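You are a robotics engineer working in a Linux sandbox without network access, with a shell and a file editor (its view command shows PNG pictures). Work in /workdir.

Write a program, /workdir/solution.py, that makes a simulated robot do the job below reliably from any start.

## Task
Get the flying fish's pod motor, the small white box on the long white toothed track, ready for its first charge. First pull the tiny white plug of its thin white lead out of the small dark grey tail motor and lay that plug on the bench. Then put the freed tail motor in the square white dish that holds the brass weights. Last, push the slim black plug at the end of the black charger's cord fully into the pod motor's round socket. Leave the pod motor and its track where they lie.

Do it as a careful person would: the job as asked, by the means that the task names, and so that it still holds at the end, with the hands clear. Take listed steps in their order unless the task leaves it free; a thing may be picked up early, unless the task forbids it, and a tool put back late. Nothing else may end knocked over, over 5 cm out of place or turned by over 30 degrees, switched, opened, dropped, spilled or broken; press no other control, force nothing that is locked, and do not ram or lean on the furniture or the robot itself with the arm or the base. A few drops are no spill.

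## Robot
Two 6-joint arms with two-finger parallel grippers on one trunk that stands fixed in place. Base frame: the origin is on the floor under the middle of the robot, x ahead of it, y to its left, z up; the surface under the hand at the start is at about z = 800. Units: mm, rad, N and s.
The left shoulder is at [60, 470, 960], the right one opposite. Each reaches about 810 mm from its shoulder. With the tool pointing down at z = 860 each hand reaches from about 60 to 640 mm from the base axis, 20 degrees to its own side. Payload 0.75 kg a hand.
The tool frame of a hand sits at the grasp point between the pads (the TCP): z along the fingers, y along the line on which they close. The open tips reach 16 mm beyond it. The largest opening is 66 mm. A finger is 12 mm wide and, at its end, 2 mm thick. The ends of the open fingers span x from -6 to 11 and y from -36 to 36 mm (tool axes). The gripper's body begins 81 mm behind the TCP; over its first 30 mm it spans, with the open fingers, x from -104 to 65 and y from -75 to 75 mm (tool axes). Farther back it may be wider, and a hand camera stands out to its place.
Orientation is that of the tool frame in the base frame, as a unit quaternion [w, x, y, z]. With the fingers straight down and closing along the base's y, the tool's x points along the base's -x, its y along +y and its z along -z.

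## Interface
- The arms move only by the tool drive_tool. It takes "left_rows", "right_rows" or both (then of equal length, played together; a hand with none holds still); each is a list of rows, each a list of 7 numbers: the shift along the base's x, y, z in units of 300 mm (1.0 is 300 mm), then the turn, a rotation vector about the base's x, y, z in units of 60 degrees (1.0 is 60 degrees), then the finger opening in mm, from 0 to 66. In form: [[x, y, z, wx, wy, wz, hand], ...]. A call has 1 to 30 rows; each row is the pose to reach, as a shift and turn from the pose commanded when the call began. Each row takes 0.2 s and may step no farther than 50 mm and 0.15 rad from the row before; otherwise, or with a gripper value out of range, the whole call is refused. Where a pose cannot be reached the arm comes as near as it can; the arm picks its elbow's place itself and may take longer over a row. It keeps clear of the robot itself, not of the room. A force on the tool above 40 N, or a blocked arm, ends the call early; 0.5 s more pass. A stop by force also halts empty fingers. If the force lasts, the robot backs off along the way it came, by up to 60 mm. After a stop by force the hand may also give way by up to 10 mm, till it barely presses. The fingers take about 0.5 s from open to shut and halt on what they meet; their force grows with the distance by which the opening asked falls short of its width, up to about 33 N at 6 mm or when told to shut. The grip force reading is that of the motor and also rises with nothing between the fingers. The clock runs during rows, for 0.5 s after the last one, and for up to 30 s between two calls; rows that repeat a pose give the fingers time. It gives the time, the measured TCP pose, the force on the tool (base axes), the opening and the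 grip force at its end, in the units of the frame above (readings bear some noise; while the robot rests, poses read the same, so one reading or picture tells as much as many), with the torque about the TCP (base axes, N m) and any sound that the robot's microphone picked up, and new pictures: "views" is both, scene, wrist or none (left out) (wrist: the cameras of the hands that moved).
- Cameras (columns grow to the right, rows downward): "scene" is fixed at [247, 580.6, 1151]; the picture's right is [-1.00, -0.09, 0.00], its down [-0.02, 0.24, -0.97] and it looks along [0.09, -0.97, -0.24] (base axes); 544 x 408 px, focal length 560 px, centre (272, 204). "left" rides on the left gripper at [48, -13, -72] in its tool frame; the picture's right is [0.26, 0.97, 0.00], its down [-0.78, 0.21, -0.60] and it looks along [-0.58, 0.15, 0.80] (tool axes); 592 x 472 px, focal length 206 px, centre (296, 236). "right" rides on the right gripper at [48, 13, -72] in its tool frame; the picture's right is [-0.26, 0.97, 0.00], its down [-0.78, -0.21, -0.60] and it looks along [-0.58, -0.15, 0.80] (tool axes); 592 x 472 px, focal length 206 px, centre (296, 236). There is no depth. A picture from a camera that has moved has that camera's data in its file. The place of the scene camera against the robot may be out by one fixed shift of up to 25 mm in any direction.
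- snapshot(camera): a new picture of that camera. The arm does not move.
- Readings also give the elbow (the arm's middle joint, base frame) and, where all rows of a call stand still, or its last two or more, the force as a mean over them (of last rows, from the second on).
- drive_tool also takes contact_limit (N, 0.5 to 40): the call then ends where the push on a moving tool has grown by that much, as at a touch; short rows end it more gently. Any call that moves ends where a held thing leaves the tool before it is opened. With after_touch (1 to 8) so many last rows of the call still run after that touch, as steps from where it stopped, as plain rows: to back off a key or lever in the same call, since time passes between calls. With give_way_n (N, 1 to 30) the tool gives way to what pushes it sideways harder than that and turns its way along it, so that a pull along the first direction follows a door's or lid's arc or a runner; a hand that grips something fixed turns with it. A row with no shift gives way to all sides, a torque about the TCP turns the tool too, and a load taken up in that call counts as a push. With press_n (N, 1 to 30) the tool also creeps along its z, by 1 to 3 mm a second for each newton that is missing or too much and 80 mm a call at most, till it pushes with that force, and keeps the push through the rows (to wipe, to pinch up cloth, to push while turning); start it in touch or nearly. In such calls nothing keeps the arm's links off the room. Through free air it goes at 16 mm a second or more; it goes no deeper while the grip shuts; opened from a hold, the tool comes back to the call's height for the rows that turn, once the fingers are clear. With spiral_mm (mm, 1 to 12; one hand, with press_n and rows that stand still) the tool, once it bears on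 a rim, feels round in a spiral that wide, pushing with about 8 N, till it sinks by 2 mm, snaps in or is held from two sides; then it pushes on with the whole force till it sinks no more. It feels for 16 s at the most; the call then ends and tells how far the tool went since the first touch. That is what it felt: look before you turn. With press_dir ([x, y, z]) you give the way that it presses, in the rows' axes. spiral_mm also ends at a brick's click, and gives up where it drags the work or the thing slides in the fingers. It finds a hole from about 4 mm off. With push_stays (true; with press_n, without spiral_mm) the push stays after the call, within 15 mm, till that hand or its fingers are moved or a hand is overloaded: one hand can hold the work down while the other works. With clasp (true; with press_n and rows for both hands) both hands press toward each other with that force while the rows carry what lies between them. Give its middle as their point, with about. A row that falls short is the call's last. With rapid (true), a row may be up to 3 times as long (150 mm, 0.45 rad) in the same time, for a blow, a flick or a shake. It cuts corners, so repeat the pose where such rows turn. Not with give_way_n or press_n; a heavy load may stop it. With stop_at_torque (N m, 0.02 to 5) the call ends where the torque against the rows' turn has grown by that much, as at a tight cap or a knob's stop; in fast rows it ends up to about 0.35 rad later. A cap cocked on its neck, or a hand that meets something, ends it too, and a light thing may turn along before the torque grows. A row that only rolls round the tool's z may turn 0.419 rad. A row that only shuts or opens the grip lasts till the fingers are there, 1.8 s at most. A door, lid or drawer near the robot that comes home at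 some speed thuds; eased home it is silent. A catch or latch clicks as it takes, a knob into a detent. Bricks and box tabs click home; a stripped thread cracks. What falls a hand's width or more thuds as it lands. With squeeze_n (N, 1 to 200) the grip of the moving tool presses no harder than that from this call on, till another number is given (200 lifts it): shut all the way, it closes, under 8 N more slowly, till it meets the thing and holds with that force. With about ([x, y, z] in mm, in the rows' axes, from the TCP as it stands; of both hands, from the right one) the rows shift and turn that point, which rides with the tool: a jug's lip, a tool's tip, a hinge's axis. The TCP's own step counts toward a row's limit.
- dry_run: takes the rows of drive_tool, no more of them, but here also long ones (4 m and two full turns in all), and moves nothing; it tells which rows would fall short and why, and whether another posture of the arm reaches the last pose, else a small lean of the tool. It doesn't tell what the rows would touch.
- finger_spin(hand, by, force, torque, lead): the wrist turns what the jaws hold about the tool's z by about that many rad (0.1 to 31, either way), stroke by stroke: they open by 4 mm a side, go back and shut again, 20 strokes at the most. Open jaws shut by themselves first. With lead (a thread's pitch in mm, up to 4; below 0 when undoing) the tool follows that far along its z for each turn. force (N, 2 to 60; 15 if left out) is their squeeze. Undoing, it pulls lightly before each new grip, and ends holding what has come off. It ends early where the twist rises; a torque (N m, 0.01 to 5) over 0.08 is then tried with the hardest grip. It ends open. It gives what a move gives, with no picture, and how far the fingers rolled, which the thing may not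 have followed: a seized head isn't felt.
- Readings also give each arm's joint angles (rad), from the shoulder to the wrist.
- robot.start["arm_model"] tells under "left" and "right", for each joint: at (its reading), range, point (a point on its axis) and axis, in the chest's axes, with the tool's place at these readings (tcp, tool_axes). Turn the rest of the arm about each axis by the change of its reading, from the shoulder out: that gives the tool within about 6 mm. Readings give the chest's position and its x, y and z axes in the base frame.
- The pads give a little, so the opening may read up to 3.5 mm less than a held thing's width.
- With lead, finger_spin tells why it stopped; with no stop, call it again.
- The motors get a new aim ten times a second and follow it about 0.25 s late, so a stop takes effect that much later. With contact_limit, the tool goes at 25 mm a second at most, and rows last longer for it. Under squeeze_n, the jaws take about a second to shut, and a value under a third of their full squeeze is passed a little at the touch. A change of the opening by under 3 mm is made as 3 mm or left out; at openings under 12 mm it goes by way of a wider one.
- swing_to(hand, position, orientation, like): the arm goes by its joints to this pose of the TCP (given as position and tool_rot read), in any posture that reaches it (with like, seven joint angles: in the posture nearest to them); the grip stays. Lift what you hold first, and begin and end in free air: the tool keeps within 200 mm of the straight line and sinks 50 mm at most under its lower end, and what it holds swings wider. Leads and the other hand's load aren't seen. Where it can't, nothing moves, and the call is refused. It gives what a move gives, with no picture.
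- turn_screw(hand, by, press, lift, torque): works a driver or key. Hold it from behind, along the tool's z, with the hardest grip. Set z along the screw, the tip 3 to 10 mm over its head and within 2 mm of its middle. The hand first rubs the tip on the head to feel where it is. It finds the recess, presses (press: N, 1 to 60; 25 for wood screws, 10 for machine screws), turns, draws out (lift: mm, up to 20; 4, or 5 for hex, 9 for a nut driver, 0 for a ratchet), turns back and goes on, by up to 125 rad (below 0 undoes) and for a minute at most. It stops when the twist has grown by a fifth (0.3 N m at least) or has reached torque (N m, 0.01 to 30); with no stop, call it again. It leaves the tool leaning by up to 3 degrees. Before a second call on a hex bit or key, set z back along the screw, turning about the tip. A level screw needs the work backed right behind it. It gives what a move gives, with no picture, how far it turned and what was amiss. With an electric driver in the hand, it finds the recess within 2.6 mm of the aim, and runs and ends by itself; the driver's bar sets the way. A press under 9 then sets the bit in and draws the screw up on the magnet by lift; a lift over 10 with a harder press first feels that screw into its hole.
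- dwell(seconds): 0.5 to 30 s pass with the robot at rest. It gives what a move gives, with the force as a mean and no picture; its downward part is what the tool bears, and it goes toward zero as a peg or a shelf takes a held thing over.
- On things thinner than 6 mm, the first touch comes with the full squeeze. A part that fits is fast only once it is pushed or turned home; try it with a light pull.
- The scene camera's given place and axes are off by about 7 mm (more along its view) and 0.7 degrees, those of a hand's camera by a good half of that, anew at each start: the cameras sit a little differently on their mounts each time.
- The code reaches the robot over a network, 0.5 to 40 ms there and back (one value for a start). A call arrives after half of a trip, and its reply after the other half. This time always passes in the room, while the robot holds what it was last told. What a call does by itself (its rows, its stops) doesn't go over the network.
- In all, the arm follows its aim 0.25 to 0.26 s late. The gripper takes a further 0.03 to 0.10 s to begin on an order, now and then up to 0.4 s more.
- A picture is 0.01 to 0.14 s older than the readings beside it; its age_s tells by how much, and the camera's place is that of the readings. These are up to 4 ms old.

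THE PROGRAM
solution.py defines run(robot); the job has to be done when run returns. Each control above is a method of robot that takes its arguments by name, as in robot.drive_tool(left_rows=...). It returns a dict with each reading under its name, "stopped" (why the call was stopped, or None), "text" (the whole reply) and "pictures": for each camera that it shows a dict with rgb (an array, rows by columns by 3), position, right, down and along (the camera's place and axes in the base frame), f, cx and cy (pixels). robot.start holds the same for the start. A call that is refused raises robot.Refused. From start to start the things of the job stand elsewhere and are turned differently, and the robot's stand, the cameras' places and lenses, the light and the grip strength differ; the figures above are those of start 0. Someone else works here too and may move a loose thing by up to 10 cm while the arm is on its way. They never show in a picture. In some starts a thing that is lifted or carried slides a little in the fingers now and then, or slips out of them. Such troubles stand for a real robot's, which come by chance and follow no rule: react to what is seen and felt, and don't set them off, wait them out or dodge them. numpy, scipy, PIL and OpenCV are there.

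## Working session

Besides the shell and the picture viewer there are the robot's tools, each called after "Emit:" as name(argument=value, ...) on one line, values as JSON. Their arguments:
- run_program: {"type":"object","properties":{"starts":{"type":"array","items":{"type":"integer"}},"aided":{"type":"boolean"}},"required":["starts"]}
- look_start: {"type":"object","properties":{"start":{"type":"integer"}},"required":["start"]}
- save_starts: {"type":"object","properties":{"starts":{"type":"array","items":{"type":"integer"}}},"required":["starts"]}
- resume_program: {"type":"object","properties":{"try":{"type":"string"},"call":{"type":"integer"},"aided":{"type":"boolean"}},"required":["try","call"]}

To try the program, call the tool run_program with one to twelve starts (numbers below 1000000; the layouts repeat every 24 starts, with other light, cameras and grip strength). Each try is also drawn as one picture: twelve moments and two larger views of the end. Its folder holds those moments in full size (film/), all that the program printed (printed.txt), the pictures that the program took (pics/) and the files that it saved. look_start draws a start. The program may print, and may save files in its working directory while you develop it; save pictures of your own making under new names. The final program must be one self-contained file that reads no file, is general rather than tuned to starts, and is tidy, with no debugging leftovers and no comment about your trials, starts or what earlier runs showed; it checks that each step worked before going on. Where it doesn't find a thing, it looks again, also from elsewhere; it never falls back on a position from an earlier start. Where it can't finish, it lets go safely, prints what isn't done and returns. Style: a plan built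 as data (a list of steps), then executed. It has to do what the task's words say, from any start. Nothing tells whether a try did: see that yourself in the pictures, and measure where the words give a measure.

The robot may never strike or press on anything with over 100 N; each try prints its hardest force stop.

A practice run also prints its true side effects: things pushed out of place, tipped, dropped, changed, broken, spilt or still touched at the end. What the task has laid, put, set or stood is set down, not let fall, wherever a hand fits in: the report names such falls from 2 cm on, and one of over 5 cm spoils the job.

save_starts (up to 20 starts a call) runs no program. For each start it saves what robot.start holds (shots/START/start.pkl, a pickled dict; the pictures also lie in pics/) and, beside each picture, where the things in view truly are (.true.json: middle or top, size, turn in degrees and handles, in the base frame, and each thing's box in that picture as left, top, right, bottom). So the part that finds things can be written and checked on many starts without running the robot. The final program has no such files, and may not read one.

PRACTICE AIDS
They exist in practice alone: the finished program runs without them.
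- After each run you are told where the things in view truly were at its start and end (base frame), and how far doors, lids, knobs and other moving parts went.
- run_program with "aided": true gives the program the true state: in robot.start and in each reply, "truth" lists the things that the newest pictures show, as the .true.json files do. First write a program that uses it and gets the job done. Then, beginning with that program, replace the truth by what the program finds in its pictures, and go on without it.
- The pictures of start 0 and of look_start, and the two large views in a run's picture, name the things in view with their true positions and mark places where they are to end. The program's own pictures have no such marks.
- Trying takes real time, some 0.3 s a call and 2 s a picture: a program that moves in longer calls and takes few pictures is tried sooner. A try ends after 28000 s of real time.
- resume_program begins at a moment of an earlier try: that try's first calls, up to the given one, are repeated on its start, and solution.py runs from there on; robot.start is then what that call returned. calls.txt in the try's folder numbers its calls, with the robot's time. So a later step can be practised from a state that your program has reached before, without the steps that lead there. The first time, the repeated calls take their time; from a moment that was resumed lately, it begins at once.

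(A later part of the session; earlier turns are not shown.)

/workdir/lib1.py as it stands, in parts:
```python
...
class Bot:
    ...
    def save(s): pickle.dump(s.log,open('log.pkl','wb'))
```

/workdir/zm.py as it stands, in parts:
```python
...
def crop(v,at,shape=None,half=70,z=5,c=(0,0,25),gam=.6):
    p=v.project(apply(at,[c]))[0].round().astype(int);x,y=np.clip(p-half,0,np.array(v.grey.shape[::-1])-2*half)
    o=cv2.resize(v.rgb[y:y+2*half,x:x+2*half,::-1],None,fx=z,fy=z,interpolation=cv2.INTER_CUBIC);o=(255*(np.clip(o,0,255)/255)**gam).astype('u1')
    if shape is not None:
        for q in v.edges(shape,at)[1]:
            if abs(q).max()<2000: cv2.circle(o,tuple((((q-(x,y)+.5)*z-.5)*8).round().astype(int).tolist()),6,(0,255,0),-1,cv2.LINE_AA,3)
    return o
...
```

```bash
cd /workdir && sed -n 1270,1630p solution.py
```

```text
        wanted = [thing for thing in self.world.things if thing.local is None]
        aside = 25 * np.sin(self.surveys * np.array([2.4, 4.0]))
        self.surveys += bool(wanted)
        for spots in LOOKOUTS:
            if not any(map(Thing.doubtful, wanted)):
                return
            for arm in self.arms:
                arm.asked_opening = 0.0 if self.held_by(arm) else 66.0
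            self.drive({arm: arm.path(lookout(*spot + aside), 30) for arm, spot in zip(self.arms, spots)})
            for arm in self.arms:
                self.look(arm)
                for thing in wanted:
                    self.discover(arm, thing)

    def take_motor(self, arm, grip):
        self.make_way_for(arm)
        self.reach(arm, self.motor, grip, MOTOR_OPENING)
        self.grasp(arm, self.motor)

    def stage(self):
        """Moves the tail motor to where the left hand can hold it while the right one pulls its plug."""
        motor, obstacles = self.motor, self.obstacles(self.motor)

        def reached(spots):
            return np.minimum(ease(self.left, spots @ HOLDING_GRIP, MOTOR_OPENING, obstacles),
                              ease(self.right, spots @ LEAD_PLUG_GRIP, 26, obstacles))

        if min(reached(motor.at[None]), freedom(motor.at[None], obstacles)) > 0.4:
            return
        spots = spots_around(motor.at)
        free = freedom(spots, obstacles)
        spots, free = spots[free > 0.3], free[free > 0.3]
        worth = np.minimum(free, reached(spots)) - 0.001 * norm(place(spots) - place(motor.at), axis=1)
        score, arm, grip, goal = best_carry(self.arms, motor.at, spots, worth, obstacles)
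        if score < 0:
            raise Trouble("there is no place for the tail motor that both hands reach")
        self.take_motor(arm, grip)
        self.carry(motor, goal, 14)
        self.servo(arm, [motor], lambda: shift(z=14) @ goal @ inv(motor.local), 4.0)
        self.set_down(motor, goal, MOTOR_OPENING)
        self.see(arm, motor)

    def unplug(self):
        """The left hand holds the tail motor on the bench; the right one draws the lead's plug out."""
        left, right, motor = self.left, self.right, self.motor
        self.travel(right, motor.at @ shift(y=-70, z=60) @ LEAD_PLUG_GRIP)
        self.see(right, motor)
        self.reach(left, motor, HOLDING_GRIP, MOTOR_OPENING)
        self.grasp(left, motor)
        self.see(left, motor)
        self.reach(right, motor, LEAD_PLUG_GRIP, 26)
        self.pinch(right, LEAD_PLUG_WIDTH, "lead's plug")
        try:
            self.move(right, motor.at @ shift(y=-PULL_LENGTH) @ inv(motor.at) @ right.tool, 3.0)
            if "pop" not in self.sounds:
                self.see(left, motor)
                self.check_grip(right, LEAD_PLUG_WIDTH, "lead's plug")
                if tip_of(inv(motor.at) @ right.tool)[1] > tip_of(LEAD_PLUG_GRIP)[1] - PULL_LENGTH / 2:
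                    raise Trouble("the lead's plug does not come out")
                self.unplugged = True
        finally:
            if self.unplugged or "pop" in self.sounds:
                self.unplugged, motor.form = True, "motor"
        self.touch_bench(right)
        self.back_off(right, 22)
        self.set_down(motor, level(motor.at, BENCH), MOTOR_OPENING)
        self.see(left, motor)

    def way_into_dish(self, spots, worth, weights=None):
        return best_carry(self.arms, self.motor.at, self.dish.at @ spots, worth,
                          self.obstacles(self.motor, weights=weights), 5.0)

    def free_berth(self):
        spots, rooms = berths(self.weights)
        return self.way_into_dish(spots, np.where(rooms > ENOUGH_ROOM, np.minimum(rooms / 4, 1), -1))

    def make_room(self):
        """Shifts weights a little within the dish until the motor fits along one of its walls."""
        for _ in range(4):
            arm = self.inspect(self.dish)
            self.weights = find_weights(self.view, inv(arm.camera) @ self.dish.at)
            if self.free_berth()[0] > 0:
                return
            options = []
            for berth in wall_spots(DISH_INSIDE - MOTOR_FOOT[0] - ENOUGH_ROOM, 0)[:, 0]:
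                in_way = gap_to_motor(berth, np.array(self.weights)) < ENOUGH_ROOM
                if in_way.any():
                    first = in_way.argmax()
                    weight, others = self.weights[first], np.delete(self.weights, first, 0)
                    places = np.linspace(weight, new_place_for(weight, others, berth), 3)
                    spots = upright(*places.T, DISH_FLOOR, 0)
                    score, arm, grip = best_grip(self.arms, all_round((0, 0, 6.5), (20, 27, 34)),
                                                 self.dish.at @ spots, WEIGHT_OPENING,
                                                 self.obstacles(weights=others), 5.0)
                    score = min(score, self.way_into_dish(berth[None], 1, others)[0]) / in_way.sum()
                    options.append((score, arm, spots[0] @ grip, spots[-1] @ grip))
            score, *how = max(options, key=lambda option: option[0], default=[-1])
            if score < 0:
                break
            self.shift_weight(*how)
        raise Trouble("there is no room for the tail motor in the dish")

    def shift_weight(self, arm, start, goal):
        """Carries a weight just above the floor between two tool poses in the dish's frame."""
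        dish = self.dish
        self.make_way_for(arm)
        self.reach(arm, dish, start, WEIGHT_OPENING, from_above=True)
        self.pinch(arm, 2 * WEIGHT_RADIUS, "weight")
        lift = shift(z=tip_of(arm.tool)[2] - tip_of(dish.at @ start)[2] + 6)
        self.move(arm, shift(z=6) @ arm.tool, 3.0, 2.5)
        self.move(arm, dish.at @ lift @ goal, 4.0, 2.0)
        self.lower(arm, dish.at @ goal)
        self.back_off(arm, WEIGHT_OPENING)

    def stow(self):
        motor, dish = self.motor, self.dish
        score, arm, grip, goal = self.free_berth()
        if score < 0:
            raise Trouble("there is no room for the tail motor in the dish")
        berth = inv(dish.at) @ goal
        self.take_motor(arm, grip)
        self.carry(motor, dish.at @ berth, 31)
        for height, within in ((31, 3.0), (20, 1.6)):
            self.servo(arm, [motor, dish], lambda: shift(z=height) @ dish.at @ berth @ inv(motor.local),
                       within, 3.0)
        self.set_down(motor, dish.at @ berth, GEARBOX_WIDTH + 9)
        self.see(arm, motor, dish)

    def stowed(self):
        """Whether the tail motor stands free on the dish's floor."""
        at = inv(self.dish.at) @ self.motor.at
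        return (not self.motor.holder and room_in_dish(at[None], [])[0] > -4
                and place(at)[2] < DISH_FLOOR + 6 and at[2, 2] > np.cos(12 * DEG))

    def tip_offset(self):
        """Where the charger plug's tip is from the socket's mouth; y is its depth."""
        return apply(inv(self.pod.at) @ self.plug.at, [(0, PLUG_TIP, PLUG_RADIUS)])[0] - SOCKET

    def plug_offset(self):
        """The tip's offset after a look with both cameras."""
        self.see(self.right, self.pod, self.plug)
        self.look(self.left, self.pod, self.plug)
        return self.tip_offset()

    def before_socket(self, gap, above=0.0):
        return self.pod.at @ SEAT @ shift(y=-gap - SEATED_DEPTH, z=above)

    def present_plug(self, gap, above=0.0, aside=0.0):
        """The tool pose that brings the held charger plug's tip to this gap before the socket."""
        return self.before_socket(gap, above) @ shift(aside) @ inv(self.plug.local)

    def take_plug(self):
        """Picks the charger's plug up and brings it before the socket, unless it hangs in there."""
        right, plug = self.right, self.plug
        self.make_way_for(right)
        room = clearance(plug.at @ PLUG_GRIP, hand_points(30), self.obstacles(plug))
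        self.reach(right, plug, PLUG_GRIP, 30 if room > 2 else 17)
        if norm(self.tip_offset()) < SEATED_DEPTH + 3:
            self.grasp(right, plug)
            return
        self.touch_bench(right)
        self.grasp(right, plug)
        self.see(right, plug)
        self.carry(plug, self.before_socket(50), 4)

    def connect(self):
        """The right hand brings the charger's plug and pushes it in while the left one holds the pod."""
        left, right, pod, plug = self.left, self.right, self.pod, self.plug
        if self.pushed:
            return
        self.take_plug()
        self.see(right, pod, plug)
        self.reach(left, pod, POD_GRIP, 58)
        self.pinch(left, pod.width, pod.name)
        self.world.loosen(pod, on_surface(2, 1.5))
        self.see(left, pod)
        self.move(right, self.present_plug(14, 2), 3.0, 1.5)
        self.plug_offset()
        stand = left.tool
        self.insert()
        self.pushed = True
        self.world.assume(plug, pod.at @ SEAT, spread(3, 4))
        self.back_off(right, 24)
        if left.miss(stand) > 7:
            self.world.assume(pod, stand @ inv(left.tool) @ pod.at, on_surface(2, 3))
            self.move(left, stand, 2.0)
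        self.world.loosen(pod, on_surface(2, 3))
        self.back_off(left, 58)

    def insert(self):
        """Feeds the plug in and pushes it home; after a miss it aims to the other side.

        The plug is home when it snaps in, or when it is seen at its full depth for a second time.
        """
        target, seen_home = np.zeros(2), 0
        for _ in range(8):
            self.sounds = ""
            offset = self.enter_socket(target)
            if "snap" in self.sounds or in_socket(offset):
                seen_home += self.push_home() > SEATED_DEPTH - 1
            if "snap" in self.sounds or seen_home == 2:
                return
            target = np.clip(target - offset[::2] / 3, -0.8, 0.8)
        raise Trouble("the charger plug does not go into the socket")

    def enter_socket(self, target):
        """Lines the plug's tip up, so far aside and above, and feeds it in; gives its offset then."""
        right, (aside, above) = self.right, target
        self.move(right, self.present_plug(6, 1), 3.0, 1.5)
        self.plug_offset()
        if tip_of(inv(self.plug.local))[1] > PLUG_SHOULDER - 5:
            raise Trouble("the charger plug has slid too far back between the fingers")
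        for _ in range(8):
            self.move(right, self.present_plug(3, above, aside), 1.5, 1.0)
            if norm(self.plug_offset()[::2] - target) < 0.9:
                break
        self.drive({right: right.path(self.present_plug(-6, above, aside), 1.0)}, touching=True)
        self.world.loosen(self.pod, on_surface(0.5, 1))
        self.world.loosen(self.plug, SLIP / 4)
        return self.plug_offset()

    def push(self):
        """Both hands push against each other along the socket, harder each time, up to a firm push."""
        left, right = self.arms
        stand, beyond = left.tool, self.present_plug(-SEATED_DEPTH - 2)
        with contextlib.suppress(Stopped):
            for _ in range(5):
                self.drive({left: left.path(stand, 2.0), right: right.path(beyond, 2.0)}, touching=True)
                if max(norm(left.force), norm(right.force)) > FIRM_PUSH:
                    break
        self.ease_off(left, right)
        self.world.loosen(self.pod, on_surface(1.5, 3))

    def depth_in_socket(self, arm):
        """How deep a new picture shows the charger plug in the socket; 0 if it is not seen there."""
        self.see(arm, self.pod)
        self.world.prepare(self.view, arm, self.plug)
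        seat = inv(arm.camera) @ self.pod.at @ SEAT
        match = best_of(self.view.refine(SEATED_PLUG, at, at, spread(1.5, (0.4, 1.5, 0.4)))
                        for at in (seat @ shift(y=-gap) for gap in range(0, 11, 2)))
        return SEATED_DEPTH + place(inv(seat) @ match.at)[1] if match and match.quality > 0.35 else 0.0

    def push_home(self):
        """Pushes as long as the plug goes deeper, even if it slides in the fingers; gives its depth."""
        right, plug, depth = self.right, self.plug, 0.0
        for _ in range(4):
            self.push()
            if "snap" in self.sounds:
                return SEATED_DEPTH
            before, depth = depth, self.depth_in_socket(right)
            slid = np.clip(self.tip_offset()[1] - depth, 0, 10)
            self.world.assume(plug, plug.at @ shift(y=-slid), SLIP + spread(0, (0, 4, 0)), right)
            if depth < before + 0.7:
                break
        return depth

    def check_connection(self):
        """Looks from either hand, near and farther off, whether the charger plug sits in the socket."""
        sides = (self.right, SEAT @ PLUG_GRIP), (self.left, POD_GRIP)
        for distance, (arm, grip) in itertools.product((78, 115), sides):
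            self.travel(arm, self.pod.at @ grip @ shift(z=-distance), BENCH + 80, 15.0)
            depth = self.depth_in_socket(arm)
            self.pushed = self.connected = depth > SEATED_DEPTH - 2
            if self.connected:
                return
            if depth > 1 and arm is self.right:
                self.world.assume(self.plug, self.before_socket(-depth), spread(4, 2))
                raise Trouble("the charger plug is only part way in")
        raise Lost(self.plug)

    def put_back(self, thing):
        """Sets a held thing down again, where it was taken up or at the nearest free spot."""
        arm, goal = thing.holder, thing.taken_from
        if thing is self.plug:
            self.move(arm, thing.at @ shift(y=-15) @ inv(thing.local), 3.0)
        if norm(place(thing.at) - place(goal)) > 8:
            spots, obstacles = spots_around(goal), self.obstacles(thing)
            worth = np.minimum(freedom(spots, obstacles),
                               ease(arm, spots @ inv(thing.local), thing.width + 12, obstacles))
            way = norm(place(spots) - place(goal), axis=1) + 50 * np.abs(wrap(yaw_of(spots) - yaw_of(goal)))
            goal = spots[np.argmax(np.minimum(worth, 0.4) - 0.002 * way)]
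            self.carry(thing, goal, 14)
        self.set_down(thing, goal, thing.width + 12)

    def clear_hand(self, arm, put_back):
        """Puts back what a hand holds, or else lowers it where it is; lets go and parks the hand."""
        thing = self.held_by(arm)
        if thing and put_back:
            self.put_back(thing)
        elif thing:
            thing.forget()
            self.lower(arm, arm.tool)
        if tip_of(arm.tool)[2] < BENCH + 60:
            self.back_off(arm, arm.asked_opening or arm.opening + 12)
        self.park(arm)

    def clear_hands(self):
        for arm in (self.right, self.left):
            for put_back in (True, True, False, False):
                with contextlib.suppress(Trouble, self.robot.Refused):
                    self.clear_hand(arm, put_back)
                    break

    def recover(self, lost):
        """Clears the hands and forgets a lost thing; a dish that has moved is looked for first."""
        if lost is self.dish and self.motor.holder:
            self.dish.forget()
            with contextlib.suppress(Trouble, self.robot.Refused):
                self.survey()
        self.clear_hands()
        self.world.unsettle()
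        if lost:
            lost.forget()

    def achieve(self, step):
        """Works through a step's actions, afresh after any trouble, until its check passes."""
        for _ in range(TRIES):
            try:
                self.survey()
                for thing in step.things(self):
                    if thing.local is None:
                        raise Lost(thing)
                for action in step.actions:
                    if not step.check(self):
                        action(self)
                if step.check(self):
                    return True
                raise Trouble("the result is not as it should be")
            except (Trouble, self.robot.Refused) as trouble:
                print(f"Trouble on the way to {step.goal}: {trouble}")
                self.recover(trouble.thing if isinstance(trouble, Lost) else None)
        return False


# ---------------------------------------------------------------- the plan

Step = collections.namedtuple("Step", "goal things actions check")

PLAN = [
    Step("pull the lead's plug out of the tail motor and lay it on the bench",
         things=lambda job: [job.motor, job.pod, job.dish],
         actions=[Job.stage, Job.unplug],
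         check=lambda job: job.unplugged),
    Step("put the tail motor in the dish",
         things=lambda job: [job.motor, job.pod, job.dish],
         actions=[Job.make_room, Job.stow],
         check=Job.stowed),
    Step("push the charger's plug into the pod motor's socket",
         things=lambda job: [job.plug, job.pod],
         actions=[Job.connect, Job.check_connection],
         check=lambda job: job.connected)]


def run(robot):
    job = Job(robot)
    left_to_do = list(itertools.dropwhile(job.achieve, PLAN))
    job.clear_hands()
    for step in left_to_do:
        print(f"Not done: {step.goal}")
    if not left_to_do:
        print("The job is done.")
```

```bash
cd /workdir && python3 - <<'E'
from PIL import Image, ImageDraw
import glob
ids=[60,66,68,71,75,77,78]
W,H=480,330
sheet=Image.new('RGB',(W*3,H*3))
for i,s in enumerate(ids):
    d=glob.glob(f'runs/03[23]_start{s}')[0]
    f=sorted(glob.glob(d+'/film/*.png'))[-1]
    im=Image.open(f).convert('RGB'); w,h=im.size
    c=im.crop((int(w*0.34),int(h*0.42),w,h)).resize((W,H),Image.LANCZOS)
    ImageDraw.Draw(c).text((3,3),str(s),fill='yellow')
    sheet.paste(c,((i%3)*W,(i//3)*H))
sheet.save('v/end_c.png')
E
sed -n '1,3p;100,102p' runs/033_start80/calls.txt | cut -c1-300; grep -o -i -h "snap\|pop\|thud\|crack\|stopped[^;]*" runs/03[23]_start*/calls.txt | sort | uniq -c; for d in runs/03[23]_start*; do cmp -s $d/solution.py solution.py || echo differs $d; done
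```

```text
1 2.4 s drive_tool
2 3.1 s drive_tool
3 18.8 s drive_tool
100 186.1 s drive_tool
101 186.8 s drive_tool
102 188.5 s drive_tool
```

View /workdir/v/end_c.png

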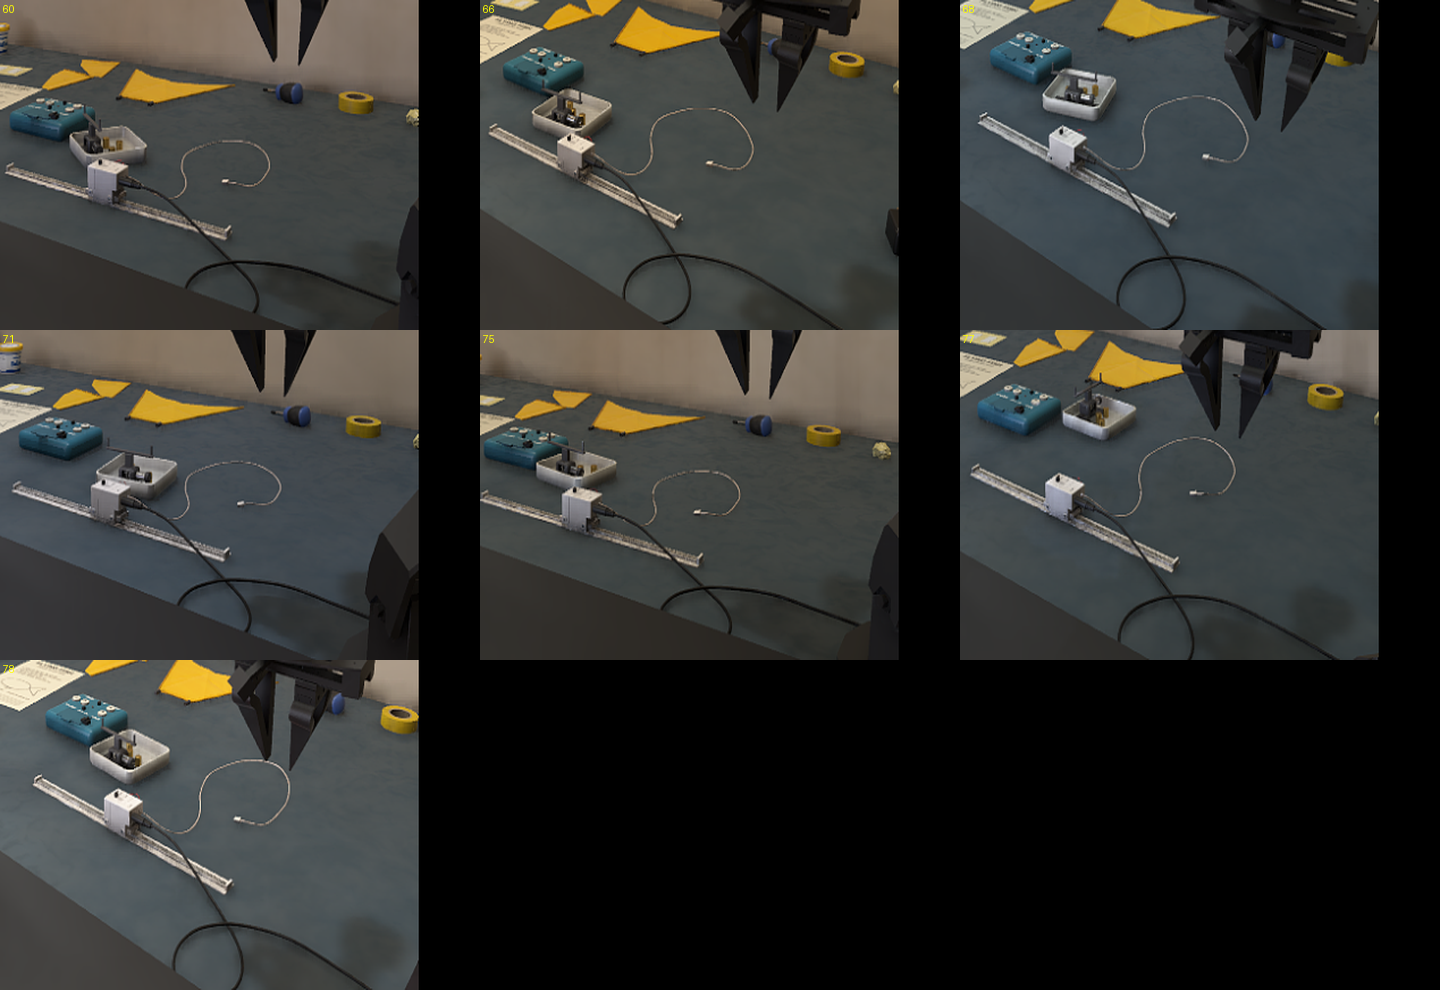

